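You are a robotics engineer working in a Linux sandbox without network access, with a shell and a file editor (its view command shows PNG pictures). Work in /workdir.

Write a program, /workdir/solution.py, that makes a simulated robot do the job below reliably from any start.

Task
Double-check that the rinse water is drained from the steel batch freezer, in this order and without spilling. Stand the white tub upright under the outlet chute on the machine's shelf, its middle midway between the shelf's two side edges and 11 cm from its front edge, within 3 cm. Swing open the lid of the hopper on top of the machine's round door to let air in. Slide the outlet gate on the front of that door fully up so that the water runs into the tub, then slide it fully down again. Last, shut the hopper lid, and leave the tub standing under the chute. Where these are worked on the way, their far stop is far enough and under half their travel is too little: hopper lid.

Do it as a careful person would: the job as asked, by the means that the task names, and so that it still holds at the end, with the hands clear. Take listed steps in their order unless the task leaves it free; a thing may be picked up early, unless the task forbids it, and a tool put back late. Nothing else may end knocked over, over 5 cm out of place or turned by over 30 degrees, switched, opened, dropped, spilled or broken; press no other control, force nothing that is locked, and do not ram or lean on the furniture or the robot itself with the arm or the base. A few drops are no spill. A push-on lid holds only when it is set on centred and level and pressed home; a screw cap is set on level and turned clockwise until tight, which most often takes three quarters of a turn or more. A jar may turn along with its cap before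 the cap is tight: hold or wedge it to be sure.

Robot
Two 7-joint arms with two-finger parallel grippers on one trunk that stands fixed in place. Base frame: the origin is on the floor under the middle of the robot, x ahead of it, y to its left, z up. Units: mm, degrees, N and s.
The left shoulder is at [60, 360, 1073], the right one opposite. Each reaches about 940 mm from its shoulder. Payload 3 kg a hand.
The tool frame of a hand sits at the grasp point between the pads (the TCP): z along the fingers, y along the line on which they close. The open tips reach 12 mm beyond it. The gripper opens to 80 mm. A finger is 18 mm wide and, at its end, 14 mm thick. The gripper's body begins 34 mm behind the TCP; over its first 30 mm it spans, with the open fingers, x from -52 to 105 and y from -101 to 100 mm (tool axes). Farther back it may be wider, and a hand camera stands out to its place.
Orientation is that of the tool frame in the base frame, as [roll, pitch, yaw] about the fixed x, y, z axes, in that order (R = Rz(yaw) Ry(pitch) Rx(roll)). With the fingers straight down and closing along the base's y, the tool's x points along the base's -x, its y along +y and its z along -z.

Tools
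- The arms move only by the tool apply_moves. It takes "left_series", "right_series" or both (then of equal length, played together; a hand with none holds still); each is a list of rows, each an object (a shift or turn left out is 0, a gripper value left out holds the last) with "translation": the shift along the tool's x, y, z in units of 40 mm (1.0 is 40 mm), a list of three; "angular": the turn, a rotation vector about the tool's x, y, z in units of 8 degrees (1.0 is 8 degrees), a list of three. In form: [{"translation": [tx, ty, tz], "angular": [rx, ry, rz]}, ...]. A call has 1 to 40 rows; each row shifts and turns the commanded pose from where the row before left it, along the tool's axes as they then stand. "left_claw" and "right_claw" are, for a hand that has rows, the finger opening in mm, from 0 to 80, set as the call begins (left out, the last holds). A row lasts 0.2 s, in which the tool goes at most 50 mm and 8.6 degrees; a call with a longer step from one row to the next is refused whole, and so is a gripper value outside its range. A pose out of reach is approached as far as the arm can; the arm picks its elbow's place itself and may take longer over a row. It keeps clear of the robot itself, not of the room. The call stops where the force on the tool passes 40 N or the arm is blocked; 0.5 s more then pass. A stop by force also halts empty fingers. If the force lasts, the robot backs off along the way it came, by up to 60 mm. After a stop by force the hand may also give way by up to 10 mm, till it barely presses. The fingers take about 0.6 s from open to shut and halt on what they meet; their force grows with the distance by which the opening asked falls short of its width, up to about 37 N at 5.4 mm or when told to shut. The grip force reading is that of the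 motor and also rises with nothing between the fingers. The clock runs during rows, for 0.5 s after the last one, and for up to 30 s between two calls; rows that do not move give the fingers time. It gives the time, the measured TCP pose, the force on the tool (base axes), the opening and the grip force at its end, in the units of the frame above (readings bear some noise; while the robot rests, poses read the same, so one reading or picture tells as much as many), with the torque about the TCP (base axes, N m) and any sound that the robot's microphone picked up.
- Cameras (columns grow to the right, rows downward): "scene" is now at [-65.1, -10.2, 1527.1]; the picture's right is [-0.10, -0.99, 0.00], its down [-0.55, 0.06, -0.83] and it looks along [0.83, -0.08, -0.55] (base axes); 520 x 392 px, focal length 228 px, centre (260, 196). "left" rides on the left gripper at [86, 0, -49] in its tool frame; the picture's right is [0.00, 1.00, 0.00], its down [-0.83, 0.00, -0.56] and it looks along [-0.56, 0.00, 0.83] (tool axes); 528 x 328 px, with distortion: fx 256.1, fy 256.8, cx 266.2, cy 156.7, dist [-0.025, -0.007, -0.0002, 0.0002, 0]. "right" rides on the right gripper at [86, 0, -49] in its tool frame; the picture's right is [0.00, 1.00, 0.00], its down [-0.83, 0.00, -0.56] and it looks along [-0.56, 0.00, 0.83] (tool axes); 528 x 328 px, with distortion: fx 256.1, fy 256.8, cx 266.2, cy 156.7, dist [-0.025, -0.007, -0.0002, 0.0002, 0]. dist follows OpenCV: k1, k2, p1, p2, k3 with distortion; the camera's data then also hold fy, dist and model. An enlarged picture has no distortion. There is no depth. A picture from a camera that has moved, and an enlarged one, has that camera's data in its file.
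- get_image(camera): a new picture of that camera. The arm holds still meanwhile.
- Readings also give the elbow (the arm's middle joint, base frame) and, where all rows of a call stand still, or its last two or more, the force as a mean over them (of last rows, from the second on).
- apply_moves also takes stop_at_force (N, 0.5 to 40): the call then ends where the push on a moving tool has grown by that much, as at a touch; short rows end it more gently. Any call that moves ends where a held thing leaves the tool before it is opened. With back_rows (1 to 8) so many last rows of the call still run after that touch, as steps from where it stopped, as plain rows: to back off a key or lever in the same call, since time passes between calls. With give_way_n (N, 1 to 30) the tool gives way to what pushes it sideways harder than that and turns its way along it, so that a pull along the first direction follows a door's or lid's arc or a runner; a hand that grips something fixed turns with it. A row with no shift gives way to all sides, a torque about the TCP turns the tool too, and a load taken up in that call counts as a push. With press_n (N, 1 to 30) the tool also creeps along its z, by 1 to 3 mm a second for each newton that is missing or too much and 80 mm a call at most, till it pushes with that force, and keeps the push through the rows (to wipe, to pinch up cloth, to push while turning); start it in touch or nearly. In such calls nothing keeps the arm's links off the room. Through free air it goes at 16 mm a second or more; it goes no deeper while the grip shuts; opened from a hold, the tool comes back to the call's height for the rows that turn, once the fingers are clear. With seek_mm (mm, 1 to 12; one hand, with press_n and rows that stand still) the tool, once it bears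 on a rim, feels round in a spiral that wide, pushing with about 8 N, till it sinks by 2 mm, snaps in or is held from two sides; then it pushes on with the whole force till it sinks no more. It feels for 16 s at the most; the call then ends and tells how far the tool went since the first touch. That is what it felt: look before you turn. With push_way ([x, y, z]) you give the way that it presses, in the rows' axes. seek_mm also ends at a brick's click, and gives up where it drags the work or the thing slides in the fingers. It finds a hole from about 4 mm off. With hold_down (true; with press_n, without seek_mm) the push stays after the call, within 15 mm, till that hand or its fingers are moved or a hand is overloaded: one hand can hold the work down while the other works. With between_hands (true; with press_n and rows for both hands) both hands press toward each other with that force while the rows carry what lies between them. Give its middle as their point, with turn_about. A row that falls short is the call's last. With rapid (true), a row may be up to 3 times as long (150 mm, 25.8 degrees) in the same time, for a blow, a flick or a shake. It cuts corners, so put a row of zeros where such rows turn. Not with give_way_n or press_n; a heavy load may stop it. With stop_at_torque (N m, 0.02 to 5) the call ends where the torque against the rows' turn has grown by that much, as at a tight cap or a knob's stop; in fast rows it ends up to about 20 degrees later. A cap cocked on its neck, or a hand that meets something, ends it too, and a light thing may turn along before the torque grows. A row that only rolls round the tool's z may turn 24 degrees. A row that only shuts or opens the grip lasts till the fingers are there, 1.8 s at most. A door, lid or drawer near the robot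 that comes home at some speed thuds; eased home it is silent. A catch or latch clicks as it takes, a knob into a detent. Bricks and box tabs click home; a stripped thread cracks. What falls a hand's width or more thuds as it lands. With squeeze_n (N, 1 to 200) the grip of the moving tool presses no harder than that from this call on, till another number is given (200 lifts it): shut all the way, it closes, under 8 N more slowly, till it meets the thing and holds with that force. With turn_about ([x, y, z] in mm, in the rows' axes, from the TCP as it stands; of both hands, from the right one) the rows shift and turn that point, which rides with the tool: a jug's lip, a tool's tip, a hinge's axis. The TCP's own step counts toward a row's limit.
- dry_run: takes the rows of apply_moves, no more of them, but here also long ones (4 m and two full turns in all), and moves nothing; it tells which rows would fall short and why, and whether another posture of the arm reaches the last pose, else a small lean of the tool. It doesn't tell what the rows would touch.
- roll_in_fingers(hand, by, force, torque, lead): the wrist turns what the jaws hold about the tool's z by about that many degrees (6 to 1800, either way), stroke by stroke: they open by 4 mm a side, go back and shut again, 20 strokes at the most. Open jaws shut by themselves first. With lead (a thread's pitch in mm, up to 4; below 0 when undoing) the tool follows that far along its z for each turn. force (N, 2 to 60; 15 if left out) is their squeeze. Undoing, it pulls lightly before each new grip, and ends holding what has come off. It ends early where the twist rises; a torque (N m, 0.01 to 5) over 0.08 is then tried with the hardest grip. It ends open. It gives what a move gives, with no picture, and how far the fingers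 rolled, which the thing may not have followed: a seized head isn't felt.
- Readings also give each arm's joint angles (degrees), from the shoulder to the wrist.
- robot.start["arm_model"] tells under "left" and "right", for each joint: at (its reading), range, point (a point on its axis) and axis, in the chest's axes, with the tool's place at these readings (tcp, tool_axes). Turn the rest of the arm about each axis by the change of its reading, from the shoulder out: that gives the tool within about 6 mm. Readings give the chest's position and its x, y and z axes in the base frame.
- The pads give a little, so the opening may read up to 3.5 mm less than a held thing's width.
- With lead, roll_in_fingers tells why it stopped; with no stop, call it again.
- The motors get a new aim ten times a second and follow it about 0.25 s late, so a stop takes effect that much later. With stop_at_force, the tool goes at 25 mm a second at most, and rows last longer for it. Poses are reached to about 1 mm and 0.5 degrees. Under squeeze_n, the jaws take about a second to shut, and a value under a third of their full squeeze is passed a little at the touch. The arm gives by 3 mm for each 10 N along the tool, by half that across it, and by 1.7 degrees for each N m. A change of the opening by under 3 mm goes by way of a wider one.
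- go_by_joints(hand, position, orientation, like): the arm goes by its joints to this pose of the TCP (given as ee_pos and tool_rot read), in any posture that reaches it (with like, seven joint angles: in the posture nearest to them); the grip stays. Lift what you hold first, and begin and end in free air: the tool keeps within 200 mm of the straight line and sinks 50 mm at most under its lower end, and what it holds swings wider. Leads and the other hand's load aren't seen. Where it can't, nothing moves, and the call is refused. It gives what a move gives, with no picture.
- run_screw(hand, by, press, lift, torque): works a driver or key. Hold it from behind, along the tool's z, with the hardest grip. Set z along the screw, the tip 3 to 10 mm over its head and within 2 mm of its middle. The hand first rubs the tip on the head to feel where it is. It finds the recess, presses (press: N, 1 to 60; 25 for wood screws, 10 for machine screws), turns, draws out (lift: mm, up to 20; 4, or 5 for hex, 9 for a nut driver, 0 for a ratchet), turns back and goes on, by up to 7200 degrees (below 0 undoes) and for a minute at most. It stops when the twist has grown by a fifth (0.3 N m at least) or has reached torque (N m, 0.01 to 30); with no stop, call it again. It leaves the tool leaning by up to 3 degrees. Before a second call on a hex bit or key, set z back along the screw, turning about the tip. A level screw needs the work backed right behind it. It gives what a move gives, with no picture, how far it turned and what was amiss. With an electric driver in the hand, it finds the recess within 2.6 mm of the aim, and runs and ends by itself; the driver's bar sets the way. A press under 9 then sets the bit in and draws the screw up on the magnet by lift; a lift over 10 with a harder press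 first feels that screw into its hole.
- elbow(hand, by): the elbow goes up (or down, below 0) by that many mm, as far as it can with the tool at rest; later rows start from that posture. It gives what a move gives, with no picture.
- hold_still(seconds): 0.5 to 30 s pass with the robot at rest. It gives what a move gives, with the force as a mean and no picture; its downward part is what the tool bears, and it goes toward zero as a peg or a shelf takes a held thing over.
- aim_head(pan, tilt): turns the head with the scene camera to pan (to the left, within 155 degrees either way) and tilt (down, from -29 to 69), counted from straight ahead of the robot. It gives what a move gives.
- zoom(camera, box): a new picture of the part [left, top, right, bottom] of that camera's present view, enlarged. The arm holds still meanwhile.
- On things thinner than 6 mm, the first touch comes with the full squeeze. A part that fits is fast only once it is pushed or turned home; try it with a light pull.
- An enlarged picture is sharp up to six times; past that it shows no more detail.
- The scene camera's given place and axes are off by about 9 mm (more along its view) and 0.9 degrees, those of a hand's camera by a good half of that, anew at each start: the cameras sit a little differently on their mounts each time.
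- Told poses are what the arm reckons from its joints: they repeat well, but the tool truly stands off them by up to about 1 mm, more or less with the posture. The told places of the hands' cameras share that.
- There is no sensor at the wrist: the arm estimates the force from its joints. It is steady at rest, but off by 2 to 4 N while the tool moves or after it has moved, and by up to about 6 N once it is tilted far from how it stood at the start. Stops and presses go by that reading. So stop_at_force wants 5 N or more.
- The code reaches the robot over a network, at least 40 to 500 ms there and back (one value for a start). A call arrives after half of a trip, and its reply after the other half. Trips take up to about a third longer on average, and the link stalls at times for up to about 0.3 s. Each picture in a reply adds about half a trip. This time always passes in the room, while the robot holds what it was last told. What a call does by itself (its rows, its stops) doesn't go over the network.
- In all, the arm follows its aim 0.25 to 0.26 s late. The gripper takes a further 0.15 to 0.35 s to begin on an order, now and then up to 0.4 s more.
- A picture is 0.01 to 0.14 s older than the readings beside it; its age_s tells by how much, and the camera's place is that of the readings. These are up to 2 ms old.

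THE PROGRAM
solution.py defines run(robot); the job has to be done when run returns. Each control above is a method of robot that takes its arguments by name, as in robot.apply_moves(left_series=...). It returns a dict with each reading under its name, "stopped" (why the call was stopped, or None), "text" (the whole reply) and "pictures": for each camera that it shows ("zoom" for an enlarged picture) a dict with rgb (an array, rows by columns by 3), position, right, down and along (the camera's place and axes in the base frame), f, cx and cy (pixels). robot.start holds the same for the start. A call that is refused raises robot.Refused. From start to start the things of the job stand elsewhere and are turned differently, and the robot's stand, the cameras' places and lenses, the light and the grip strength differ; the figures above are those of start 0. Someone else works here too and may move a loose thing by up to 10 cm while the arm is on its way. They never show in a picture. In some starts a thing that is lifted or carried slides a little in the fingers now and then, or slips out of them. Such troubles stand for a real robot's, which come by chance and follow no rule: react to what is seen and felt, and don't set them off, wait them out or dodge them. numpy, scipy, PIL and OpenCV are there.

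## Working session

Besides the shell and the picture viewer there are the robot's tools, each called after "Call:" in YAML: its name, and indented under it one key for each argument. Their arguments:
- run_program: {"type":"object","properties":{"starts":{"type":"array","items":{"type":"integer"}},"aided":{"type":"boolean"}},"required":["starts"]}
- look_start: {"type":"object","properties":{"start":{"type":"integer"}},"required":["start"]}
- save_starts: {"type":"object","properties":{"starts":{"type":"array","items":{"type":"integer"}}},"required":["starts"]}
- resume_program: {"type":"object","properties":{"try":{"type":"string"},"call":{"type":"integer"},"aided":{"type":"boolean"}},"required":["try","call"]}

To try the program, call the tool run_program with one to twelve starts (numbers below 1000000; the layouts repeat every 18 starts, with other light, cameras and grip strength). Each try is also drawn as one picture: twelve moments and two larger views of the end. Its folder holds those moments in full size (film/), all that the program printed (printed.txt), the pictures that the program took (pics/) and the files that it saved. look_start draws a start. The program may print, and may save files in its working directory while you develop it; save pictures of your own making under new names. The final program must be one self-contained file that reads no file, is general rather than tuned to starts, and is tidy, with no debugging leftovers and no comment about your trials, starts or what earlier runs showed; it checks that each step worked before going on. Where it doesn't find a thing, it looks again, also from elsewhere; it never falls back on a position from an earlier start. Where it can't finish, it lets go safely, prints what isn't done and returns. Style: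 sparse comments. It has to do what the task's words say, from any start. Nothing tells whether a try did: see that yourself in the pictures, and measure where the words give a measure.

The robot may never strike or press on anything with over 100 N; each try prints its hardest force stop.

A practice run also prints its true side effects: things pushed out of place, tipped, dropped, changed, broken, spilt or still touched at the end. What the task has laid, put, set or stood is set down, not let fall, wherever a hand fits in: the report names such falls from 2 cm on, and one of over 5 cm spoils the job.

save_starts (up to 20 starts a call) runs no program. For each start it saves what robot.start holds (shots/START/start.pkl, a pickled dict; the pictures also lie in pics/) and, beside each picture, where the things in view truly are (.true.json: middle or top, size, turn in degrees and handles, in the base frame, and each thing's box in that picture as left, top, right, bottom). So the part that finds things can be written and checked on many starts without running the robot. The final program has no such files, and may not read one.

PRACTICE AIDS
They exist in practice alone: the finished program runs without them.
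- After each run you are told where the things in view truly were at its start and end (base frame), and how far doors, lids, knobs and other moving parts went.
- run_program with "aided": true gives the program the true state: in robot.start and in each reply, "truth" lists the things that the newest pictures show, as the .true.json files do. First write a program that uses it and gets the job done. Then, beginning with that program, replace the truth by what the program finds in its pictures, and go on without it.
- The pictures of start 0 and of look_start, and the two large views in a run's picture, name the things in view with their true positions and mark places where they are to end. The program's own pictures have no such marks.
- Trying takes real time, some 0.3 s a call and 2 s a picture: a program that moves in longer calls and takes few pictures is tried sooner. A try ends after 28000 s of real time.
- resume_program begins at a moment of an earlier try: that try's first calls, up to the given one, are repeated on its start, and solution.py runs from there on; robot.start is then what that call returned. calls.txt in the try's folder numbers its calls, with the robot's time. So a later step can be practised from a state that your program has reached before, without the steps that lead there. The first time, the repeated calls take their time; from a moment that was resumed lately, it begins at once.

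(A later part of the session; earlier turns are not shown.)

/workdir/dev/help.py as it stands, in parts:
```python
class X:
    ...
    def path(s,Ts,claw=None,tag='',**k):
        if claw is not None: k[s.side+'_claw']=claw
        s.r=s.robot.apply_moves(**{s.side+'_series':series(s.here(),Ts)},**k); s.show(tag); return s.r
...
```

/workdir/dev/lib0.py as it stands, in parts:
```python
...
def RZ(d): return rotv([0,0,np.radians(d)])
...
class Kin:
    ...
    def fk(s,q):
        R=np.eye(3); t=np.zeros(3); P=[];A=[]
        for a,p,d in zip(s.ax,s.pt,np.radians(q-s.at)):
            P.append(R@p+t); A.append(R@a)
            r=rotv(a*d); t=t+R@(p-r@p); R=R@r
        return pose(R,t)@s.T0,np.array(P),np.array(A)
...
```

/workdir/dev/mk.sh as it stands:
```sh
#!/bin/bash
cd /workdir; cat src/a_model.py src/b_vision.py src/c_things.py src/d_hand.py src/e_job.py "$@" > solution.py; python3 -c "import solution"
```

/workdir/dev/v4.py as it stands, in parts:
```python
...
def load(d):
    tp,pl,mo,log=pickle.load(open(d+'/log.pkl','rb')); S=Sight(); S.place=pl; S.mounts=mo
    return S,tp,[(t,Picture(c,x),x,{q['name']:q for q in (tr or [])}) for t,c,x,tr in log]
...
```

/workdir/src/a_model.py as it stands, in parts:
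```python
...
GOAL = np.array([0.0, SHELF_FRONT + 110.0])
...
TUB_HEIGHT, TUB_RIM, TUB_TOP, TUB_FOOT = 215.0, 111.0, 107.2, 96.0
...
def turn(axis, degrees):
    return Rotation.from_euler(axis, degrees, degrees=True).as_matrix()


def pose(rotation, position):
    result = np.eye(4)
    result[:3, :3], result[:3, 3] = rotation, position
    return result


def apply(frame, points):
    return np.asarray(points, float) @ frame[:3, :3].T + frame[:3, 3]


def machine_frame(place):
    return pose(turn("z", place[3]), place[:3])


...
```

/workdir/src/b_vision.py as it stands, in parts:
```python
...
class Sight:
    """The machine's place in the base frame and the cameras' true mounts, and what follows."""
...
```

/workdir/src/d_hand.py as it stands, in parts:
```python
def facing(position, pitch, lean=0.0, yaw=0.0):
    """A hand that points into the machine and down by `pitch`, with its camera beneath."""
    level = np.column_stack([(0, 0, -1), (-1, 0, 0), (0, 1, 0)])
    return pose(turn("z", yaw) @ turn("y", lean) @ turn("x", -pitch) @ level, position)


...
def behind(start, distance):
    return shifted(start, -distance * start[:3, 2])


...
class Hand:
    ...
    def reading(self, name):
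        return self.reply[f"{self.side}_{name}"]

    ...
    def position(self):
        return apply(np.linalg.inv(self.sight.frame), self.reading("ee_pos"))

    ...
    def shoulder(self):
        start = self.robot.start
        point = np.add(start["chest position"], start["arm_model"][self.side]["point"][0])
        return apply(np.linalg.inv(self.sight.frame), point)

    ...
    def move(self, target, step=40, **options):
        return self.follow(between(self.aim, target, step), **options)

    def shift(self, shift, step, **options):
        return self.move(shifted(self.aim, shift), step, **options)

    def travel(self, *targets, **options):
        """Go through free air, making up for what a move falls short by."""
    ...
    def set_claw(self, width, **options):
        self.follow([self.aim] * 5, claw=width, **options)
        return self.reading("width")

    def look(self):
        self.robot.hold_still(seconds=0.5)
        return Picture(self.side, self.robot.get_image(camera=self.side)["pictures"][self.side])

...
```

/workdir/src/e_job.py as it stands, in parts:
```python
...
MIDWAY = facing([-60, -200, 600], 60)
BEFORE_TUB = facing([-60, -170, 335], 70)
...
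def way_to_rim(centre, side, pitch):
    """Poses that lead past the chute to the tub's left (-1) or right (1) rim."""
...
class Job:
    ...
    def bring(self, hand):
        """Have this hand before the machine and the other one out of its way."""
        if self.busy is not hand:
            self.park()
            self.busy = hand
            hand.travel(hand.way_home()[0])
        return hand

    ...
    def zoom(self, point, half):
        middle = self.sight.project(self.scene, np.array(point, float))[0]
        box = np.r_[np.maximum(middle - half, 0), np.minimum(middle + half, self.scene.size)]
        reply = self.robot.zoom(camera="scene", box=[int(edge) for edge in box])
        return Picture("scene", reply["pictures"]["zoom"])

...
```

```bash
cd /workdir; cp solution.py dev/sol_014.py; cat src/a_model.py src/b_vision.py src/c_things.py src/d_hand.py src/e_job.py > solution.py; cat >> solution.py <<'E'

def run(robot):
    import pickle
    tp, place, mounts, log = None, None, None, None
    s = Sight(); s.place = np.array([589,-73,530,-45.])
    class R: pass
    st = dict(robot.start)
    print([k for k in st])
    pos = pose(turn("xyz", st["right_tool_rot"]), st["right_ee_pos"])
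    d = pos[:3,:3].T @ turn("z",-45) @ [0,-5,0]
    r = robot.apply_moves(right_series=[{"translation": (d/40).tolist()}]*24)
    print(r["text"]); print({k:v for k,v in r.items() if k not in ("pictures","text","truth")})
    print(st.get("arm_model",{}).get("right",{}).get("range"))
E
```

```text
(no output)
```

Call:
resume_program:
  try: "014_start13"
  call: 33

```text
start 13: the program ran to its end; ended at 63 s after 1 calls; force stops 0; side effects: tub short is still touched; picture: runs/015_start13/film.png
truly, at the start (base frame, mm): short white ice cream tub middle [608.0, -4.0, 638.0], turned -83.0 degrees; batch freezer shelf top [589.0, -73.0, 530.0], turned -45.0 degrees; hopper lid middle [641.0, -20.0, 1340.0], turned to -0.0 degrees (shut 0.0, open 102.0); outlet gate middle [635.0, -27.0, 1074.0], slid to -0.0 (shut 0.0, open 62.0); cold key middle [562.0, 209.0, 1300.0], slid to -0.0 (shut 0.0, open 2.0); faster key middle [562.0, 209.0, 1319.0], slid to -0.0 (shut 0.0, open 2.0); green start key middle [562.0, 209.0, 1282.0], slid to -0.0 (shut 0.0, open 2.0); temperature key middle [576.0, 195.0, 1300.0], slid to -0.0 (shut 0.0, open 2.0); slower key middle [576.0, 195.0, 1319.0], slid to -0.0 (shut 0.0, open 2.0); red stop key middle [576.0, 195.0, 1282.0], slid to -0.0 (shut 0.0, open 2.0); blue pack of wipes middle [667.0, 309.0, 1439.0], turned -35.0 degrees; upper left door latch middle [608.0, 118.0, 1229.0], turned to -0.0 degrees (shut 0.0, open 110.0); model ice cream cone middle [692.0, 182.0, 1450.0], turned -45.0 degrees; upper right door latch middle [780.0, -54.0, 1229.0], turned to 0.0 degrees (shut 0.0, open 110.0); grey gelato pan middle [861.0, 369.0, 1453.0], turned -45.0 degrees; lower left door latch middle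 [608.0, 118.0, 985.0], turned to -0.0 degrees (shut 0.0, open 110.0)
truly, at the end (base frame, mm): short white ice cream tub middle [545.0, -69.0, 658.0], turned -75.0 degrees; batch freezer shelf top [589.0, -73.0, 530.0], turned -45.0 degrees; hopper lid middle [641.0, -20.0, 1340.0], turned to -0.0 degrees (shut 0.0, open 102.0); outlet gate middle [635.0, -27.0, 1074.0], slid to -0.0 (shut 0.0, open 62.0); faster key middle [562.0, 209.0, 1319.0], slid to -0.0 (shut 0.0, open 2.0); green start key middle [562.0, 209.0, 1282.0], slid to -0.0 (shut 0.0, open 2.0); blue pack of wipes middle [667.0, 309.0, 1439.0], turned -35.0 degrees; lower left door latch middle [608.0, 118.0, 985.0], turned to -0.0 degrees (shut 0.0, open 110.0); upper left door latch middle [608.0, 118.0, 1229.0], turned to -0.0 degrees (shut 0.0, open 110.0); model ice cream cone middle [692.0, 182.0, 1450.0], turned -45.0 degrees; barrel door middle [692.0, 23.0, 1098.0], turned to 0.0 degrees (shut 0.0, open 100.0); grey gelato pan middle [861.0, 369.0, 1453.0], turned -45.0 degrees; grey gelato pan middle [861.0, 369.0, 1466.0], turned -45.0 degrees
truly, parts that move: hopper lid turns from 0 (shut) to 102 (open) degrees: -0 at the start, -0 to -0 on the way, -0 at the end; outlet gate slides from 0 (shut) to 62 (open) mm: -0 at the start, -0 to -0 on the way, -0 at the end; cold key slides from 0 (shut) to 2 (open) mm: -0 at the start, -0 to -0 on the way, -0 at the end; faster key slides from 0 (shut) to 2 (open) mm: -0 at the start, -0 to -0 on the way, -0 at the end; green start key slides from 0 (shut) to 2 (open) mm: -0 at the start, -0 to -0 on the way, -0 at the end; temperature key slides from 0 (shut) to 2 (open) mm: -0 at the start, -0 to -0 on the way, -0 at the end; slower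 key slides from 0 (shut) to 2 (open) mm: -0 at the start, -0 to -0 on the way, -0 at the end; red stop key slides from 0 (shut) to 2 (open) mm: -0 at the start, -0 to -0 on the way, -0 at the end
['stopped', 'text', 'clock', 'left_ee_pos', 'left_tool_rot', 'left_force', 'left_torque', 'left_width', 'left_grip_force', 'left_joint angles', 'left_elbow', 'right_ee_pos', 'right_tool_rot', 'right_force', 'right_torque', 'right_width', 'right_grip_force', 'right_joint angles', 'right_elbow', "right joints allow a turn about the tool's z of", 'chest position', 'chest axes', 'head pan, tilt', 'pictures', 'arm_model']
clock: 63.3
left_ee_pos: [451.9, 360.2, 1306.2]
left_tool_rot: [180.0, 0.0, -179.9]
left_force: [0.0, 0.0, 0.6]
left_torque: [-0.03, 0.08, 0.23]
left_width: 80.2
left_grip_force: 0.0
left_joint angles: [5.3, -27.0, -3.7, 111.1, -1.7, 95.9, 1.8]
left_elbow: [-8.8, 372.0, 1391.8]
right_ee_pos: [467.1, 3.1, 757.8]
right_tool_rot: [-174.1, 33.7, -131.6]
right_force: [1.8, 2.7, -2.1]
right_torque: [-0.23, 0.1, 0.28]
right_width: 3.0
right_grip_force: 31.0
right_joint angles: [46.0, 40.0, -2.5, 138.8, 4.0, -32.9, -6.1]
right_elbow: [248.0, -171.0, 1262.0]
right hand out of reach, approached as far as the arm can: row 22 (row 22: joint 6 at its end (1 is at the shoulder); short by 6.0 mm and 0.0 degrees)
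right joints allow a turn about the tool's z of: [140.0, -230.0]
chest position: [0.2, 0.2, 1073.0]
chest axes: [[1.0, 0.0, -0.0001], [0.0, 1.0, 0.0], [0.0001, 0.0, 1.0]]
head pan, tilt: [1.4, 35.7]
{'stopped': None, 'clock': 63.3, 'left_ee_pos': [451.9, 360.2, 1306.2], 'left_tool_rot': [180.0, 0.0, -179.9], 'left_force': [0.0, 0.0, 0.6], 'left_torque': [-0.03, 0.08, 0.23], 'left_width': 80.2, 'left_grip_force': 0.0, 'left_joint angles': [5.3, -27.0, -3.7, 111.1, -1.7, 95.9, 1.8], 'left_elbow': [-8.8, 372.0, 1391.8], 'right_ee_pos': [467.1, 3.1, 757.8], 'right_tool_rot': [-174.1, 33.7, -131.6], 'right_force': [1.8, 2.7, -2.1], 'right_torque': [-0.23, 0.1, 0.28], 'right_width': 3.0, 'right_grip_force': 31.0, 'right_joint angles': [46.0, 40.0, -2.5, 138.8, 4.0, -32.9, -6.1], 'right_elbow': [248.0, -171.0, 1262.0], 'right hand out of reach, approached as far as the arm can': 'row 22 (row 22: joint 6 at its end (1 is at the shoulder); short by 6.0 mm and 0.0 degrees)', "right joints allow a turn about the tool's z of": [140.0, -230.0], 'chest position': [0.2, 0.2, 1073.0], 'chest axes': [[1.0, 0.0, -0.0001], [0.0, 1.0, 0.0], [0.0001, 0.0, 1.0]], 'head pan, tilt': [1.4, 35.7]}
[[-164.0, 164.0], [-99.0, 99.0], [-164.0, 164.0], [6.0, 174.0], [-164.0, 164.0], [-33.0, 179.0], [-209.0, 119.0]]
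```

```bash
cd /workdir; cat > dev/exp10.py <<'E'


def run(robot):
    np.set_printoptions(precision=0, suppress=True, linewidth=200)
    l=[t for t in robot.start['truth'] if t['name']=='hopper lid'][0]
    ax=np.array(l['axis']); yaw=np.degrees(np.arctan2(-ax[1],-ax[0]))
    job = Job(robot); job.sight.place = np.r_[np.array(l['pivot'])-turn('z',yaw)@[0,143,810],yaw]
    hand = job.bring(job.hands[1])
    hand.travel(MIDWAY, BEFORE_TUB, facing([160,-130,300],75,5), claw=80)
    for pitch in (55, 64, 72):
        for z in (np.interp(pitch, [55, 75], [TUB_HEIGHT - 8, TUB_HEIGHT - 14]), 241):
            out=[]
            for y in (-40, -10, 20, 50, 80):
                if not hand.move(facing([160,y,z],pitch,5), stop_at_force=8): out.append(('way',hand.position)); hand.move(facing([165,y-30,z],pitch,5)); continue
                ok = hand.move(facing([112,y,z],pitch,5), 3, stop_at_force=5)
                out.append((y, None if ok else round(hand.position[0])))
                hand.travel(facing([160,y,z],pitch,5))
            print(pitch, z, out)
            hand.travel(facing([160,-60,z],pitch,5))
E
dev/mk.sh dev/exp10.py
```

```text
(no output)
```

Call:
run_program:
  starts: [0]
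  aided: true

```text
start 0: the program crashed; ended at 124 s after 51 calls; force stops 0; side effects: none; picture: runs/016_start0/film.png
truly, at the start (base frame, mm): short white ice cream tub middle [561.0, 83.0, 638.0], turned 39.0 degrees; batch freezer shelf top [589.0, -2.0, 530.0], turned -45.0 degrees; hopper lid middle [641.0, 50.0, 1340.0], turned to -0.0 degrees (shut 0.0, open 102.0); outlet gate middle [635.0, 43.0, 1074.0], slid to -0.0 (shut 0.0, open 62.0); upper left door latch middle [608.0, 189.0, 1229.0], turned to -0.0 degrees (shut 0.0, open 110.0); blue pack of wipes middle [678.0, 391.0, 1439.0], turned -35.0 degrees; model ice cream cone middle [704.0, 264.0, 1450.0], turned -45.0 degrees
truly, at the end (base frame, mm): short white ice cream tub middle [561.0, 83.0, 638.0], turned 39.0 degrees; batch freezer shelf top [589.0, -2.0, 530.0], turned -45.0 degrees; hopper lid middle [641.0, 50.0, 1340.0], turned to -0.0 degrees (shut 0.0, open 102.0); outlet gate middle [635.0, 43.0, 1074.0], slid to -0.0 (shut 0.0, open 62.0); lower right door latch middle [780.0, 17.0, 985.0], turned to 0.0 degrees (shut 0.0, open 110.0); upper left door latch middle [608.0, 189.0, 1229.0], turned to -0.0 degrees (shut 0.0, open 110.0); blue pack of wipes middle [678.0, 391.0, 1439.0], turned -35.0 degrees; lower left door latch middle [608.0, 189.0, 985.0], turned to -0.0 degrees (shut 0.0, open 110.0); barrel door middle [692.0, 94.0, 1098.0], turned to -0.0 degrees (shut 0.0, open 100.0); model ice cream cone middle [704.0, 264.0, 1450.0], turned -45.0 degrees
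truly, parts that move: hopper lid turns from 0 (shut) to 102 (open) degrees: -0 at the start, -0 to -0 on the way, -0 at the end; outlet gate slides from 0 (shut) to 62 (open) mm: -0 at the start, -0 to -0 on the way, -0 at the end; upper left door latch turns from 0 (shut) to 110 (open) degrees: -0 at the start, -0 to -0 on the way, -0 at the end; barrel door turns from 0 (shut) to 100 (open) degrees: 0 at the start, 0 to 0 on the way, -0 at the end; lower left door latch turns from 0 (shut) to 110 (open) degrees: -0 at the start, -0 to -0 on the way, -0 at the end; lower right door latch turns from 0 (shut) to 110 (open) degrees: 0 at the start, 0 to 0 on the way, 0 at the end
55 207.0 [(-40, None), (-10, None), (20, None), (50, None), (80, 118)]
55 241 [(-40, None), (-10, None), (20, None), (50, 137), (80, 138)]
Traceback (most recent call last):
  File "solution.py", line 742, in run
    hand.travel(facing([160,y,z],pitch,5))
    ~~~~~~~~~~~^^^^^^^^^^^^^^^^^^^^^^^^^^^
  File "solution.py", line 411, in travel
    raise Trouble(f"the {self.side} arm met something ({self.reply['stopped']})")
<run_path>.Trouble: the right arm met something (stopped in row 1 (right hand): the arm was blocked (forearm on something outside); the commanded pose is now the measured one)
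```

View /workdir/runs/016_start0/film.png

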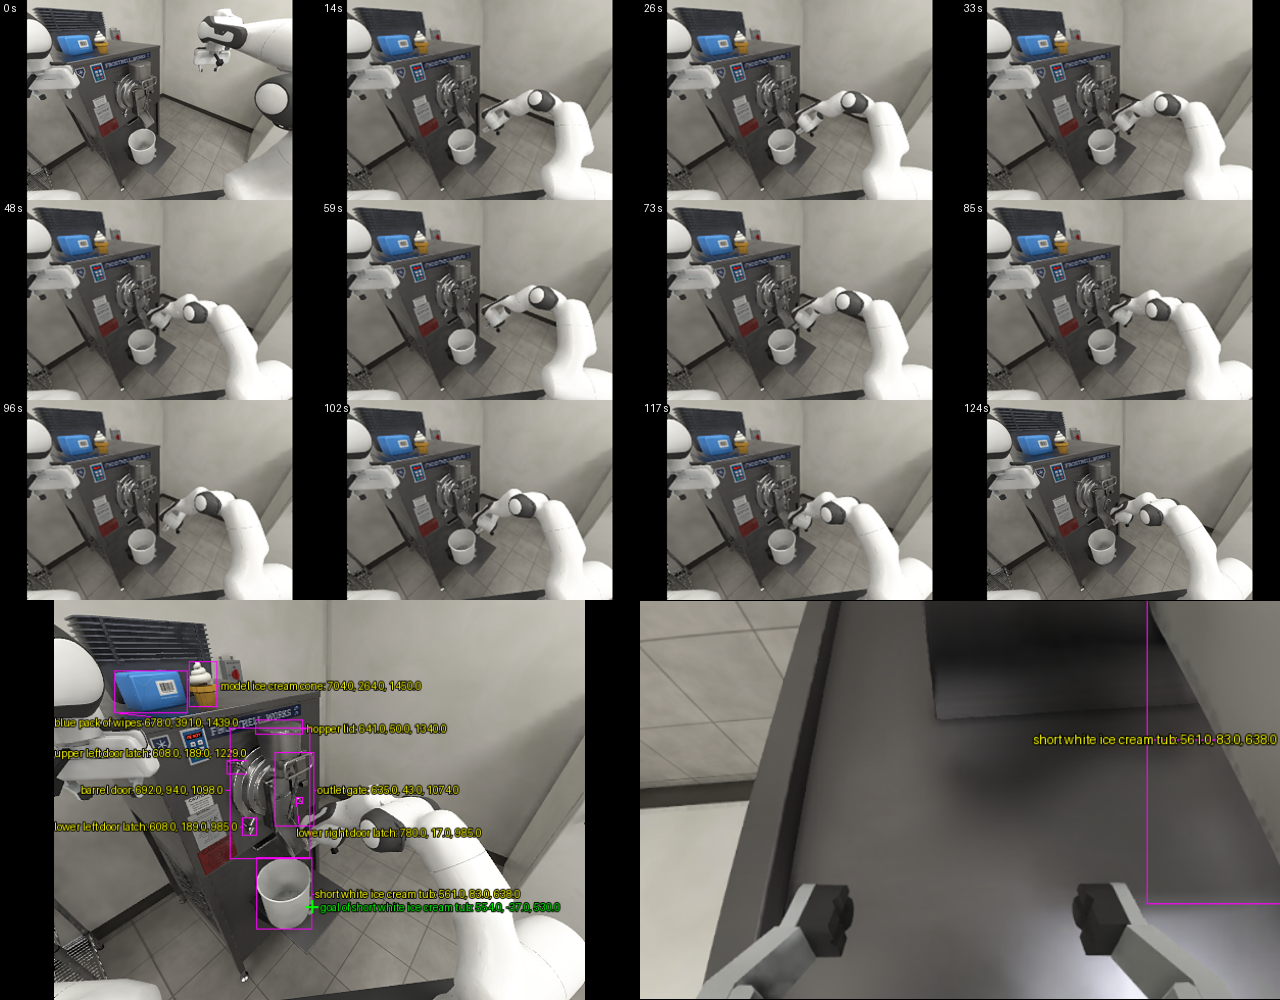

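```bash
cd /workdir; tail -22 runs/016_start0/calls.txt; ls runs/016_start0/film
```

```text
30 76.1 s apply_moves
31 79.1 s apply_moves
32 80.1 s apply_moves
33 82.1 s apply_moves
34 85.0 s apply_moves
35 86.0 s apply_moves
36 87.7 s apply_moves
37 90.2 s apply_moves
38 94.4 s apply_moves
39 95.6 s apply_moves
40 97.7 s apply_moves
41 101.9 s apply_moves
42 103.1 s apply_moves
43 105.2 s apply_moves
44 109.4 s apply_moves
45 110.6 s apply_moves
46 112.7 s apply_moves
47 116.9 s apply_moves
48 118.1 s apply_moves
49 120.1 s apply_moves
50 121.8 s apply_moves
51 123.8 s apply_moves
00_0s.png
01_14s.png
02_26s.png
03_33s.png
04_48s.png
05_59s.png
06_73s.png
07_85s.png
08_96s.png
09_102s.png
10_117s.png
11_124s.png
```

```bash
cd /workdir; cat > dev/exp11.py <<'E'


def run(robot):
    np.set_printoptions(precision=0, suppress=True, linewidth=200)
    M = machine_frame(np.array([589,-2,530,-45.])); Mi=np.linalg.inv(M)
    r = robot.start
    print(r['stopped'], apply(Mi,r['right_ee_pos']), Mi[:3,:3]@r['right_force'], r['right_joint angles'], apply(Mi,r['right_elbow']))
    robot.zoom(camera='scene', box=[200,130,380,270])
E
dev/mk.sh dev/exp11.py
```

```text
(no output)
```

Call:
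resume_program:
  try: "016_start0"
  call: 50

```text
start 0: the program ran to its end; ended at 122 s after 1 calls; force stops 0; side effects: barrel door is still touched; picture: runs/017_start0/film.png
truly, at the start (base frame, mm): short white ice cream tub middle [561.0, 83.0, 638.0], turned 39.0 degrees; batch freezer shelf top [589.0, -2.0, 530.0], turned -45.0 degrees; hopper lid middle [641.0, 50.0, 1340.0], turned to -0.0 degrees (shut 0.0, open 102.0); outlet gate middle [635.0, 43.0, 1074.0], slid to -0.0 (shut 0.0, open 62.0); upper left door latch middle [608.0, 189.0, 1229.0], turned to -0.0 degrees (shut 0.0, open 110.0); blue pack of wipes middle [678.0, 391.0, 1439.0], turned -35.0 degrees; model ice cream cone middle [704.0, 264.0, 1450.0], turned -45.0 degrees
truly, at the end (base frame, mm): short white ice cream tub middle [561.0, 83.0, 638.0], turned 39.0 degrees; batch freezer shelf top [589.0, -2.0, 530.0], turned -45.0 degrees; hopper lid middle [641.0, 50.0, 1340.0], turned to -0.0 degrees (shut 0.0, open 102.0); outlet gate middle [635.0, 43.0, 1074.0], slid to -0.0 (shut 0.0, open 62.0); lower right door latch middle [780.0, 17.0, 985.0], turned to 0.0 degrees (shut 0.0, open 110.0); upper left door latch middle [608.0, 189.0, 1229.0], turned to -0.0 degrees (shut 0.0, open 110.0); blue pack of wipes middle [678.0, 391.0, 1439.0], turned -35.0 degrees; lower left door latch middle [608.0, 189.0, 985.0], turned to -0.0 degrees (shut 0.0, open 110.0); barrel door middle [692.0, 94.0, 1098.0], turned to -0.0 degrees (shut 0.0, open 100.0); model ice cream cone middle [704.0, 264.0, 1450.0], turned -45.0 degrees
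truly, parts that move: hopper lid turns from 0 (shut) to 102 (open) degrees: -0 at the start, -0 to -0 on the way, -0 at the end; outlet gate slides from 0 (shut) to 62 (open) mm: -0 at the start, -0 to -0 on the way, -0 at the end; upper left door latch turns from 0 (shut) to 110 (open) degrees: -0 at the start, -0 to -0 on the way, -0 at the end; barrel door turns from 0 (shut) to 100 (open) degrees: 0 at the start, 0 to 0 on the way, -0 at the end; lower left door latch turns from 0 (shut) to 110 (open) degrees: -0 at the start, -0 to -0 on the way, -0 at the end; lower right door latch turns from 0 (shut) to 110 (open) degrees: 0 at the start, 0 to 0 on the way, 0 at the end
stopped in row 4 (right hand): the arm was blocked; the commanded pose is now the measured one [157.  79. 207.] [1. 0. 2.] [21.5, 59.4, 3.4, 83.7, 37.8, 17.8, -55.1] [  -0. -338.  633.]
```

```bash
cd /workdir; ls runs/017_start0/pics; python3 - <<'E'
import sys,pickle; sys.path.insert(0,'dev')
from lib0 import *
st=pickle.load(open('shots/0/start.pkl','rb'))
K=Kin(st,'right'); M=pose(RZ(-45),[589,-2,530]); Mi=np.linalg.inv(M)
np.set_printoptions(precision=2,suppress=True)
T,P,A=K.fk(np.array([21.5, 59.4, 3.4, 83.7, 37.8, 17.8, -55.1]))
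print((Mi@T)[:3,3])
for p,a in zip(P,A): print(np.round((Mi@np.r_[p,1])[:3]), Mi[:3,:3]@a)
E
```

```text
070_zoom.json
070_zoom.png
[156.    78.56 206.5 ]
[-121. -627.  543.] [0. 0. 1.]
[-121. -627.  543.] [-0.92  0.4   0.  ]
[ -12. -378.  704.] [0.34 0.79 0.51]
[  -0. -337.  633.] [-0.93  0.37  0.05]
[ 98. -57. 376.] [ 0.19  0.57 -0.8 ]
[ 98. -57. 376.] [-0.53  0.74  0.41]
[164.  35. 296.] [-0.08  0.44 -0.9 ]
```

View /workdir/runs/017_start0/pics/070_zoom.png

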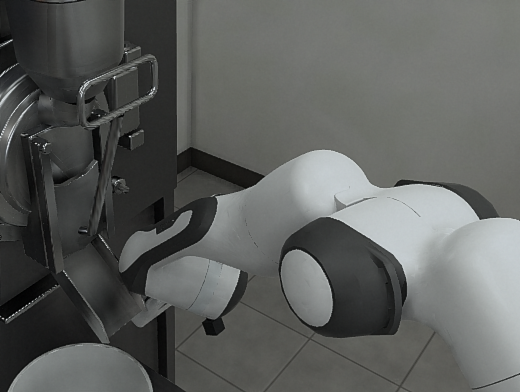

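```bash
cd /workdir; cat > dev/exp10.py <<'E'


def run(robot):
    np.set_printoptions(precision=0, suppress=True, linewidth=200)
    l=[t for t in robot.start['truth'] if t['name']=='hopper lid'][0]
    ax=np.array(l['axis']); yaw=np.degrees(np.arctan2(-ax[1],-ax[0]))
    job = Job(robot); job.sight.place = np.r_[np.array(l['pivot'])-turn('z',yaw)@[0,143,810],yaw]
    hand = job.bring(min(job.hands, key=lambda hand: abs(hand.shoulder[0])))
    hand.travel(MIDWAY, BEFORE_TUB, facing([200,-130,300],65,5), claw=80)
    out=[]
    for pitch, z in ((55, 241), (55, 207), (48, 241), (48, 210)):
        if not hand.move(facing([200,75,z],pitch,5), stop_at_force=8): out.append(('way',hand.position)); break
        ok = hand.move(facing([135,75,z],pitch,5), 3, stop_at_force=5)
        out.append((pitch, z, None if ok else (round(hand.position[0]), hand.reply['stopped'][30:70]), np.round(hand.reading('joint angles')).astype(int).tolist()))
        for _ in range(3):
            if hand.move(facing([200,75,z],pitch,5), 20): break
    print(hand.shoulder, *out, sep='\n')
E
dev/mk.sh dev/exp10.py
```

```text
(no output)
```

Call:
run_program:
  starts: [3,7,13,11]
  aided: true

```text
start 3: the program ran to its end; ended at 45 s after 16 calls; force stops 0; side effects: none; picture: runs/018_start3/film.png
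truly, at the start (base frame, mm): short white ice cream tub middle [682.0, -30.0, 638.0], turned -20.0 degrees; batch freezer shelf top [695.0, -108.0, 530.0], turned -45.0 degrees; hopper lid middle [748.0, -56.0, 1340.0], turned to -0.0 degrees (shut 0.0, open 102.0); outlet gate middle [741.0, -63.0, 1074.0], slid to -0.0 (shut 0.0, open 62.0); blue pack of wipes middle [783.0, 207.0, 1439.0], turned -35.0 degrees; upper left door latch middle [714.0, 83.0, 1229.0], turned to -0.0 degrees (shut 0.0, open 110.0)
truly, at the end (base frame, mm): short white ice cream tub middle [682.0, -30.0, 638.0], turned -20.0 degrees; batch freezer shelf top [695.0, -108.0, 530.0], turned -45.0 degrees; hopper lid middle [748.0, -56.0, 1340.0], turned to -0.0 degrees (shut 0.0, open 102.0); outlet gate middle [741.0, -63.0, 1074.0], slid to -0.0 (shut 0.0, open 62.0); blue pack of wipes middle [783.0, 207.0, 1439.0], turned -35.0 degrees; upper left door latch middle [714.0, 83.0, 1229.0], turned to -0.0 degrees (shut 0.0, open 110.0); lower left door latch middle [714.0, 83.0, 985.0], turned to -0.0 degrees (shut 0.0, open 110.0); barrel door middle [798.0, -12.0, 1098.0], turned to -0.0 degrees (shut 0.0, open 100.0)
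truly, parts that move: hopper lid turns from 0 (shut) to 102 (open) degrees: -0 at the start, -0 to -0 on the way, -0 at the end; outlet gate slides from 0 (shut) to 62 (open) mm: -0 at the start, -0 to -0 on the way, -0 at the end; upper left door latch turns from 0 (shut) to 110 (open) degrees: -0 at the start, -0 to -0 on the way, -0 at the end; barrel door turns from 0 (shut) to 100 (open) degrees: 0 at the start, 0 to 0 on the way, -0 at the end; lower left door latch turns from 0 (shut) to 110 (open) degrees: -0 at the start, -0 to -0 on the way, -0 at the end; lower right door latch turns from 0 (shut) to 110 (open) degrees: 0 at the start, 0 to 0 on the way, 0 at the end
[-271. -627.  543.]
(55, 241, (140, ': the force on the tool changed by as mu'), [14, 64, 0, 69, 51, 27, -72])
(55, 207, (173, ': the force on the tool changed by as mu'), [11, 74, 0, 56, 48, 31, -70])
(48, 241, (140, ': the force on the tool changed by as mu'), [7, 64, 11, 71, 56, 21, -84])
(48, 210, None, [6, 69, 13, 68, 55, 19, -85])

start 7: the program ran to its end; ended at 51 s after 16 calls; force stops 0; side effects: none; picture: runs/018_start7/film.png
truly, at the start (base frame, mm): short white ice cream tub middle [651.0, -59.0, 638.0], turned 116.0 degrees; hopper lid middle [677.0, -56.0, 1340.0], turned to -0.0 degrees (shut 0.0, open 102.0); outlet gate middle [670.0, -63.0, 1074.0], slid to -0.0 (shut 0.0, open 62.0); cold key middle [597.0, 173.0, 1300.0], slid to -0.0 (shut 0.0, open 2.0); faster key middle [597.0, 173.0, 1319.0], slid to -0.0 (shut 0.0, open 2.0); green start key middle [597.0, 173.0, 1282.0], slid to -0.0 (shut 0.0, open 2.0); slower key middle [611.0, 159.0, 1319.0], slid to -0.0 (shut 0.0, open 2.0); blue pack of wipes middle [694.0, 266.0,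 1439.0], turned -35.0 degrees; upper left door latch middle [643.0, 83.0, 1229.0], turned to -0.0 degrees (shut 0.0, open 110.0); upper right door latch middle [815.0, -89.0, 1229.0], turned to 0.0 degrees (shut 0.0, open 110.0); model ice cream cone middle [720.0, 139.0, 1450.0], turned -45.0 degrees; barrel door middle [728.0, -12.0, 1098.0], turned to 0.0 degrees (shut 0.0, open 100.0)
truly, at the end (base frame, mm): short white ice cream tub middle [644.0, -53.0, 638.0], turned 117.0 degrees; hopper lid middle [677.0, -56.0, 1340.0], turned to -0.0 degrees (shut 0.0, open 102.0); outlet gate middle [670.0, -63.0, 1074.0], slid to -0.0 (shut 0.0, open 62.0); cold key middle [597.0, 173.0, 1300.0], slid to -0.0 (shut 0.0, open 2.0); faster key middle [597.0, 173.0, 1319.0], slid to -0.0 (shut 0.0, open 2.0); green start key middle [597.0, 173.0, 1282.0], slid to -0.0 (shut 0.0, open 2.0); slower key middle [611.0, 159.0, 1319.0], slid to -0.0 (shut 0.0, open 2.0); blue pack of wipes middle [694.0, 266.0, 1439.0], turned -35.0 degrees; upper left door latch middle [643.0, 83.0, 1229.0], turned to -0.0 degrees (shut 0.0, open 110.0); model ice cream cone middle [720.0, 139.0, 1450.0], turned -45.0 degrees; lower left door latch middle [643.0, 83.0, 985.0], turned to -0.0 degrees (shut 0.0, open 110.0); barrel door middle [728.0, -12.0, 1098.0], turned to -0.0 degrees (shut 0.0, open 100.0)
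truly, parts that move: hopper lid turns from 0 (shut) to 102 (open) degrees: -0 at the start, -0 to -0 on the way, -0 at the end; outlet gate slides from 0 (shut) to 62 (open) mm: -0 at the start, -0 to -0 on the way, -0 at the end; cold key slides from 0 (shut) to 2 (open) mm: -0 at the start, -0 to -0 on the way, -0 at the end; faster key slides from 0 (shut) to 2 (open) mm: -0 at the start, -0 to -0 on the way, -0 at the end; green start key slides from 0 (shut) to 2 (open) mm: -0 at the start, -0 to -0 on the way, -0 at the end; slower key slides from 0 (shut) to 2 (open) mm: -0 at the start, -0 to -0 on the way, -0 at the end; upper left door latch turns from 0 (shut) to 110 (open) degrees: -0 at the start, -0 to -0 on the way, -0 at the end; upper right door latch turns from 0 (shut) to 110 (open) degrees: 0 at the start, 0 to 0 on the way, 0 at the end
[-221. -577.  543.]
(55, 241, (140, ': the force on the tool changed by as mu'), [24, 54, -9, 88, 76, 26, -90])
(55, 207, (142, ': the force on the tool changed by as mu'), [22, 58, -8, 85, 78, 25, -93])
(48, 241, (139, ': the force on the tool changed by as mu'), [17, 53, -1, 89, 87, 23, -105])
(48, 210, (139, ': the force on the tool changed by as mu'), [15, 57, 2, 86, 88, 21, -109])

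start 13: the program ran to its end; ended at 50 s after 16 calls; force stops 0; side effects: none; picture: runs/018_start13/film.png
truly, at the start (base frame, mm): short white ice cream tub middle [608.0, -4.0, 638.0], turned -83.0 degrees; batch freezer shelf top [589.0, -73.0, 530.0], turned -45.0 degrees; hopper lid middle [641.0, -20.0, 1340.0], turned to -0.0 degrees (shut 0.0, open 102.0); outlet gate middle [635.0, -27.0, 1074.0], slid to -0.0 (shut 0.0, open 62.0); cold key middle [562.0, 209.0, 1300.0], slid to -0.0 (shut 0.0, open 2.0); faster key middle [562.0, 209.0, 1319.0], slid to -0.0 (shut 0.0, open 2.0); green start key middle [562.0, 209.0, 1282.0], slid to -0.0 (shut 0.0, open 2.0); temperature key middle [576.0, 195.0, 1300.0], slid to -0.0 (shut 0.0, open 2.0); slower key middle [576.0, 195.0, 1319.0], slid to -0.0 (shut 0.0, open 2.0); red stop key middle [576.0, 195.0, 1282.0], slid to -0.0 (shut 0.0, open 2.0); blue pack of wipes middle [667.0, 309.0, 1439.0], turned -35.0 degrees; upper left door latch middle [608.0, 118.0, 1229.0], turned to -0.0 degrees (shut 0.0, open 110.0); model ice cream cone middle [692.0, 182.0, 1450.0], turned -45.0 degrees; upper right door latch middle [780.0, -54.0, 1229.0], turned to 0.0 degrees (shut 0.0, open 110.0); grey gelato pan middle [861.0, 369.0, 1453.0], turned -45.0 degrees; lower left door latch middle [608.0, 118.0, 985.0], turned to -0.0 degrees (shut 0.0, open 110.0)
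truly, at the end (base frame, mm): short white ice cream tub middle [608.0, -4.0, 638.0], turned -83.0 degrees; batch freezer shelf top [589.0, -73.0, 530.0], turned -45.0 degrees; hopper lid middle [641.0, -20.0, 1340.0], turned to -0.0 degrees (shut 0.0, open 102.0); outlet gate middle [635.0, -27.0, 1074.0], slid to -0.0 (shut 0.0, open 62.0); cold key middle [562.0, 209.0, 1300.0], slid to -0.0 (shut 0.0, open 2.0); faster key middle [562.0, 209.0, 1319.0], slid to -0.0 (shut 0.0, open 2.0); green start key middle [562.0, 209.0, 1282.0], slid to -0.0 (shut 0.0, open 2.0); temperature key middle [576.0, 195.0, 1300.0], slid to -0.0 (shut 0.0, open 2.0); slower key middle [576.0, 195.0, 1319.0], slid to -0.0 (shut 0.0, open 2.0); red stop key middle [576.0, 195.0, 1282.0], slid to -0.0 (shut 0.0, open 2.0); blue pack of wipes middle [667.0, 309.0, 1439.0], turned -35.0 degrees; upper left door latch middle [608.0, 118.0, 1229.0], turned to -0.0 degrees (shut 0.0, open 110.0); model ice cream cone middle [692.0, 182.0, 1450.0], turned -45.0 degrees; lower left door latch middle [608.0, 118.0, 985.0], turned to -0.0 degrees (shut 0.0, open 110.0); barrel door middle [692.0, 23.0, 1098.0], turned to -0.0 degrees (shut 0.0, open 100.0); grey gelato pan middle [861.0, 369.0, 1453.0], turned -45.0 degrees
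truly, parts that move: hopper lid turns from 0 (shut) to 102 (open) degrees: -0 at the start, -0 to -0 on the way, -0 at the end; outlet gate slides from 0 (shut) to 62 (open) mm: -0 at the start, -0 to -0 on the way, -0 at the end; cold key slides from 0 (shut) to 2 (open) mm: -0 at the start, -0 to -0 on the way, -0 at the end; faster key slides from 0 (shut) to 2 (open) mm: -0 at the start, -0 to -0 on the way, -0 at the end; green start key slides from 0 (shut) to 2 (open) mm: -0 at the start, -0 to -0 on the way, -0 at the end; temperature key slides from 0 (shut) to 2 (open) mm: -0 at the start, -0 to -0 on the way, -0 at the end; slower key slides from 0 (shut) to 2 (open) mm: -0 at the start, -0 to -0 on the way, -0 at the end; red stop key slides from 0 (shut) to 2 (open) mm: -0 at the start, -0 to -0 on the way, -0 at the end
[-171. -577.  543.]
(55, 241, (139, ': the force on the tool changed by as mu'), [30, 51, -12, 94, 84, 24, -94])
(55, 207, None, [29, 55, -10, 91, 87, 23, -97])
(48, 241, (140, ': the force on the tool changed by as mu'), [25, 50, -6, 94, 98, 23, -110])
(48, 210, None, [24, 54, -4, 91, 101, 22, -115])

start 11: the program ran to its end; ended at 49 s after 16 calls; force stops 1, the hardest at 40 N; side effects: none; picture: runs/018_start11/film.png
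truly, at the start (base frame, mm): short white ice cream tub middle [669.0, -48.0, 638.0], turned 115.0 degrees; hopper lid middle [689.0, -68.0, 1340.0], turned to -0.0 degrees (shut 0.0, open 102.0); outlet gate middle [679.0, -68.0, 1074.0], slid to -0.0 (shut 0.0, open 62.0); upper right door latch middle [763.0, -190.0, 1229.0], turned to 0.0 degrees (shut 0.0, open 110.0); upper left door latch middle [763.0, 54.0, 1229.0], turned to -0.0 degrees (shut 0.0, open 110.0); barrel door middle [756.0, -73.0, 1098.0], turned to 0.0 degrees (shut 0.0, open 100.0); lower right door latch middle [763.0, -190.0, 985.0], turned to 0.0 degrees (shut 0.0, open 110.0); blue pack of wipes middle [900.0, 97.0, 1439.0], turned -80.0 degrees
truly, at the end (base frame, mm): short white ice cream tub middle [669.0, -42.0, 638.0], turned 115.0 degrees; hopper lid middle [689.0, -68.0, 1340.0], turned to -0.0 degrees (shut 0.0, open 102.0); outlet gate middle [679.0, -68.0, 1074.0], slid to -0.0 (shut 0.0, open 62.0); lower right door latch middle [763.0, -190.0, 985.0], turned to 0.0 degrees (shut 0.0, open 110.0); upper left door latch middle [763.0, 54.0, 1229.0], turned to -0.0 degrees (shut 0.0, open 110.0); lower left door latch middle [763.0, 54.0, 985.0], turned to -0.0 degrees (shut 0.0, open 110.0); barrel door middle [756.0, -73.0, 1098.0], turned to -0.0 degrees (shut 0.0, open 100.0); blue pack of wipes middle [900.0, 97.0, 1439.0], turned -80.0 degrees
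truly, parts that move: hopper lid turns from 0 (shut) to 102 (open) degrees: -0 at the start, -0 to -0 on the way, -0 at the end; outlet gate slides from 0 (shut) to 62 (open) mm: -0 at the start, -0 to -0 on the way, -0 at the end; upper right door latch turns from 0 (shut) to 110 (open) degrees: 0 at the start, 0 to 0 on the way, 0 at the end; upper left door latch turns from 0 (shut) to 110 (open) degrees: -0 at the start, -0 to -0 on the way, -0 at the end; barrel door turns from 0 (shut) to 100 (open) degrees: 0 at the start, 0 to 0 on the way, -0 at the end; lower right door latch turns from 0 (shut) to 110 (open) degrees: 0 at the start, 0 to 0 on the way, 0 at the end; lower left door latch turns from 0 (shut) to 110 (open) degrees: -0 at the start, -0 to -0 on the way, -0 at the end
[ 292. -555.  543.]
(55, 241, (139, ': the force on the tool changed by as mu'), [-32, 56, 43, 109, -120, 25, 102])
(55, 207, None, [-31, 60, 42, 106, -124, 26, 103])
(48, 241, (140, ': the force on the tool passed its limit'), [-44, 66, 56, 112, -136, 37, 103])
(48, 210, None, [-44, 73, 56, 111, -141, 40, 102])
```

```bash
cd /workdir; cat > dev/exp12.py <<'E'


def run(robot):
    global GOAL
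    np.set_printoptions(precision=0, suppress=True, linewidth=200)
    l=[t for t in robot.start['truth'] if t['name']=='hopper lid'][0]
    ax=np.array(l['axis']); yaw=np.degrees(np.arctan2(-ax[1],-ax[0]))
    job = Job(robot); job.sight.place = np.r_[np.array(l['pivot'])-turn('z',yaw)@[0,143,810],yaw]
    hand = job.hand = job.bring(min(job.hands, key=lambda hand: abs(hand.shoulder[0])))
    hand.travel(MIDWAY, BEFORE_TUB, claw=80)
    c = np.array([-80,40.])
    front, beside, *descent = way_to_rim(c, -1, 65)
    hand.travel(front, beside)
    for s in descent: hand.move(s, 5)
    hand.set_claw(0, squeeze_n=200)
    hand.shift([0,0,12],5); hand.shift([0,-100,0],8); hand.shift([185,0,0],8); hand.shift([0,0,-12],5)
    hand.set_claw(80); hand.shift([0,0,40],10); hand.shift([-160,0,0],20)
    for pitch, lean, z in ((63,5,205),(63,5,217),(63,5,238),(63,0,238),(55,5,238)):
        out=[]
        for x in (-150,-142,-134,-120,-100,-75) + ((-40,) if z>230 else ()):
            hand.travel(facing([x,-30,z],pitch,-lean))
            ok = hand.move(facing([x,85,z],pitch,-lean), 2.5, stop_at_force=6)
            out.append((x, None if ok else round(hand.position[1]), '' if ok or 'changed' in hand.reply['stopped'] else hand.reply['stopped'][30:70]))
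            for _ in range(3):
                if hand.move(facing([x,-30,z],pitch,-lean), 20): break
        print(pitch, lean, z, out)
E
dev/mk.sh dev/exp12.py
```

```text
(no output)
```

Call:
run_program:
  starts: [0]
  aided: true

```text
start 0: the program ran to its end; ended at 377 s after 126 calls; force stops 0; side effects: none; picture: runs/019_start0/film.png
truly, at the start (base frame, mm): short white ice cream tub middle [561.0, 83.0, 638.0], turned 39.0 degrees; batch freezer shelf top [589.0, -2.0, 530.0], turned -45.0 degrees; hopper lid middle [641.0, 50.0, 1340.0], turned to -0.0 degrees (shut 0.0, open 102.0); outlet gate middle [635.0, 43.0, 1074.0], slid to -0.0 (shut 0.0, open 62.0); upper left door latch middle [608.0, 189.0, 1229.0], turned to -0.0 degrees (shut 0.0, open 110.0); blue pack of wipes middle [678.0, 391.0, 1439.0], turned -35.0 degrees; model ice cream cone middle [704.0, 264.0, 1450.0], turned -45.0 degrees
truly, at the end (base frame, mm): short white ice cream tub middle [626.0, -114.0, 638.0], turned 43.0 degrees; batch freezer shelf top [589.0, -2.0, 530.0], turned -45.0 degrees; hopper lid middle [641.0, 50.0, 1340.0], turned to -0.0 degrees (shut 0.0, open 102.0); outlet gate middle [635.0, 43.0, 1074.0], slid to -0.0 (shut 0.0, open 62.0); lower left door latch middle [608.0, 189.0, 985.0], turned to -0.0 degrees (shut 0.0, open 110.0); lower right door latch middle [780.0, 17.0, 985.0], turned to 0.0 degrees (shut 0.0, open 110.0); upper left door latch middle [608.0, 189.0, 1229.0], turned to -0.0 degrees (shut 0.0, open 110.0); blue pack of wipes middle [678.0, 391.0, 1439.0], turned -35.0 degrees; barrel door middle [692.0, 94.0, 1098.0], turned to -0.0 degrees (shut 0.0, open 100.0); model ice cream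 cone middle [704.0, 264.0, 1450.0], turned -45.0 degrees
truly, parts that move: hopper lid turns from 0 (shut) to 102 (open) degrees: -0 at the start, -0 to -0 on the way, -0 at the end; outlet gate slides from 0 (shut) to 62 (open) mm: -0 at the start, -0 to -0 on the way, -0 at the end; upper left door latch turns from 0 (shut) to 110 (open) degrees: -0 at the start, -0 to -0 on the way, -0 at the end; barrel door turns from 0 (shut) to 100 (open) degrees: 0 at the start, 0 to 0.1 on the way, -0 at the end; lower left door latch turns from 0 (shut) to 110 (open) degrees: -0 at the start, -0 to -0 on the way, -0 at the end; lower right door latch turns from 0 (shut) to 110 (open) degrees: 0 at the start, 0 to 0 on the way, 0 at the end
63 5 205 [(-150, None, ''), (-142, None, ''), (-134, None, ''), (-120, 31, ''), (-100, 29, ''), (-75, 28, '')]
63 5 217 [(-150, None, ''), (-142, None, ''), (-134, None, ''), (-120, 26, ''), (-100, 26, ''), (-75, 27, '')]
63 5 238 [(-150, None, ''), (-142, None, ''), (-134, 27, ''), (-120, 20, ''), (-100, 27, ''), (-75, 26, ''), (-40, -8, '')]
63 0 238 [(-150, None, ''), (-142, 32, ''), (-134, 24, ''), (-120, 23, ''), (-100, 23, ''), (-75, 26, ''), (-40, -8, '')]
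55 5 238 [(-150, None, ''), (-142, None, ''), (-134, 40, ''), (-120, 35, ''), (-100, 37, ''), (-75, 36, ''), (-40, 3, '')]
```

```bash
cd /workdir; cat > dev/exp13.py <<'E'


def run(robot):
    np.set_printoptions(precision=0, suppress=True, linewidth=200)
    l=[t for t in robot.start['truth'] if t['name']=='hopper lid'][0]
    ax=np.array(l['axis']); yaw=np.degrees(np.arctan2(-ax[1],-ax[0]))
    job = Job(robot); job.sight.place = np.r_[np.array(l['pivot'])-turn('z',yaw)@[0,143,810],yaw]
    Mi=np.linalg.inv(job.sight.frame)
    hand = job.hand = job.bring(min(job.hands, key=lambda hand: abs(hand.shoulder[0])))
    hand.travel(MIDWAY, BEFORE_TUB, claw=80)
    def tub():
        t=[t for t in hand.reply['truth'] if 'white ice' in t['name']][0]
        return apply(Mi,t['centre']), t['tilt']
    c=tub()[0][:2]; print(c)
    hook = facing([c[0], c[1]-80, 203], 65)
    hand.travel(behind(hook, 60), claw=0)
    hand.look()
    c=tub()[0][:2]; print(c)
    hook = facing([c[0], c[1]-80, 203], 65)
    hand.travel(behind(hook, 60))
    hand.look()
    print(hand.move(hook, 5, stop_at_force=7), tub())
    for k in range(6):
        ok=hand.move(facing([c[0], c[1]-80-15*(k+1), 203], 65+1.5*(k+1)), 3, stop_at_force=7)
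        print(ok, hand.position, tub(), hand.reading('joint angles')[5])
    hand.shift([0,8,0],3)
    hand.travel(behind(hand.aim, 60), step=15); print(tub())
E
dev/mk.sh dev/exp13.py
```

```text
(no output)
```

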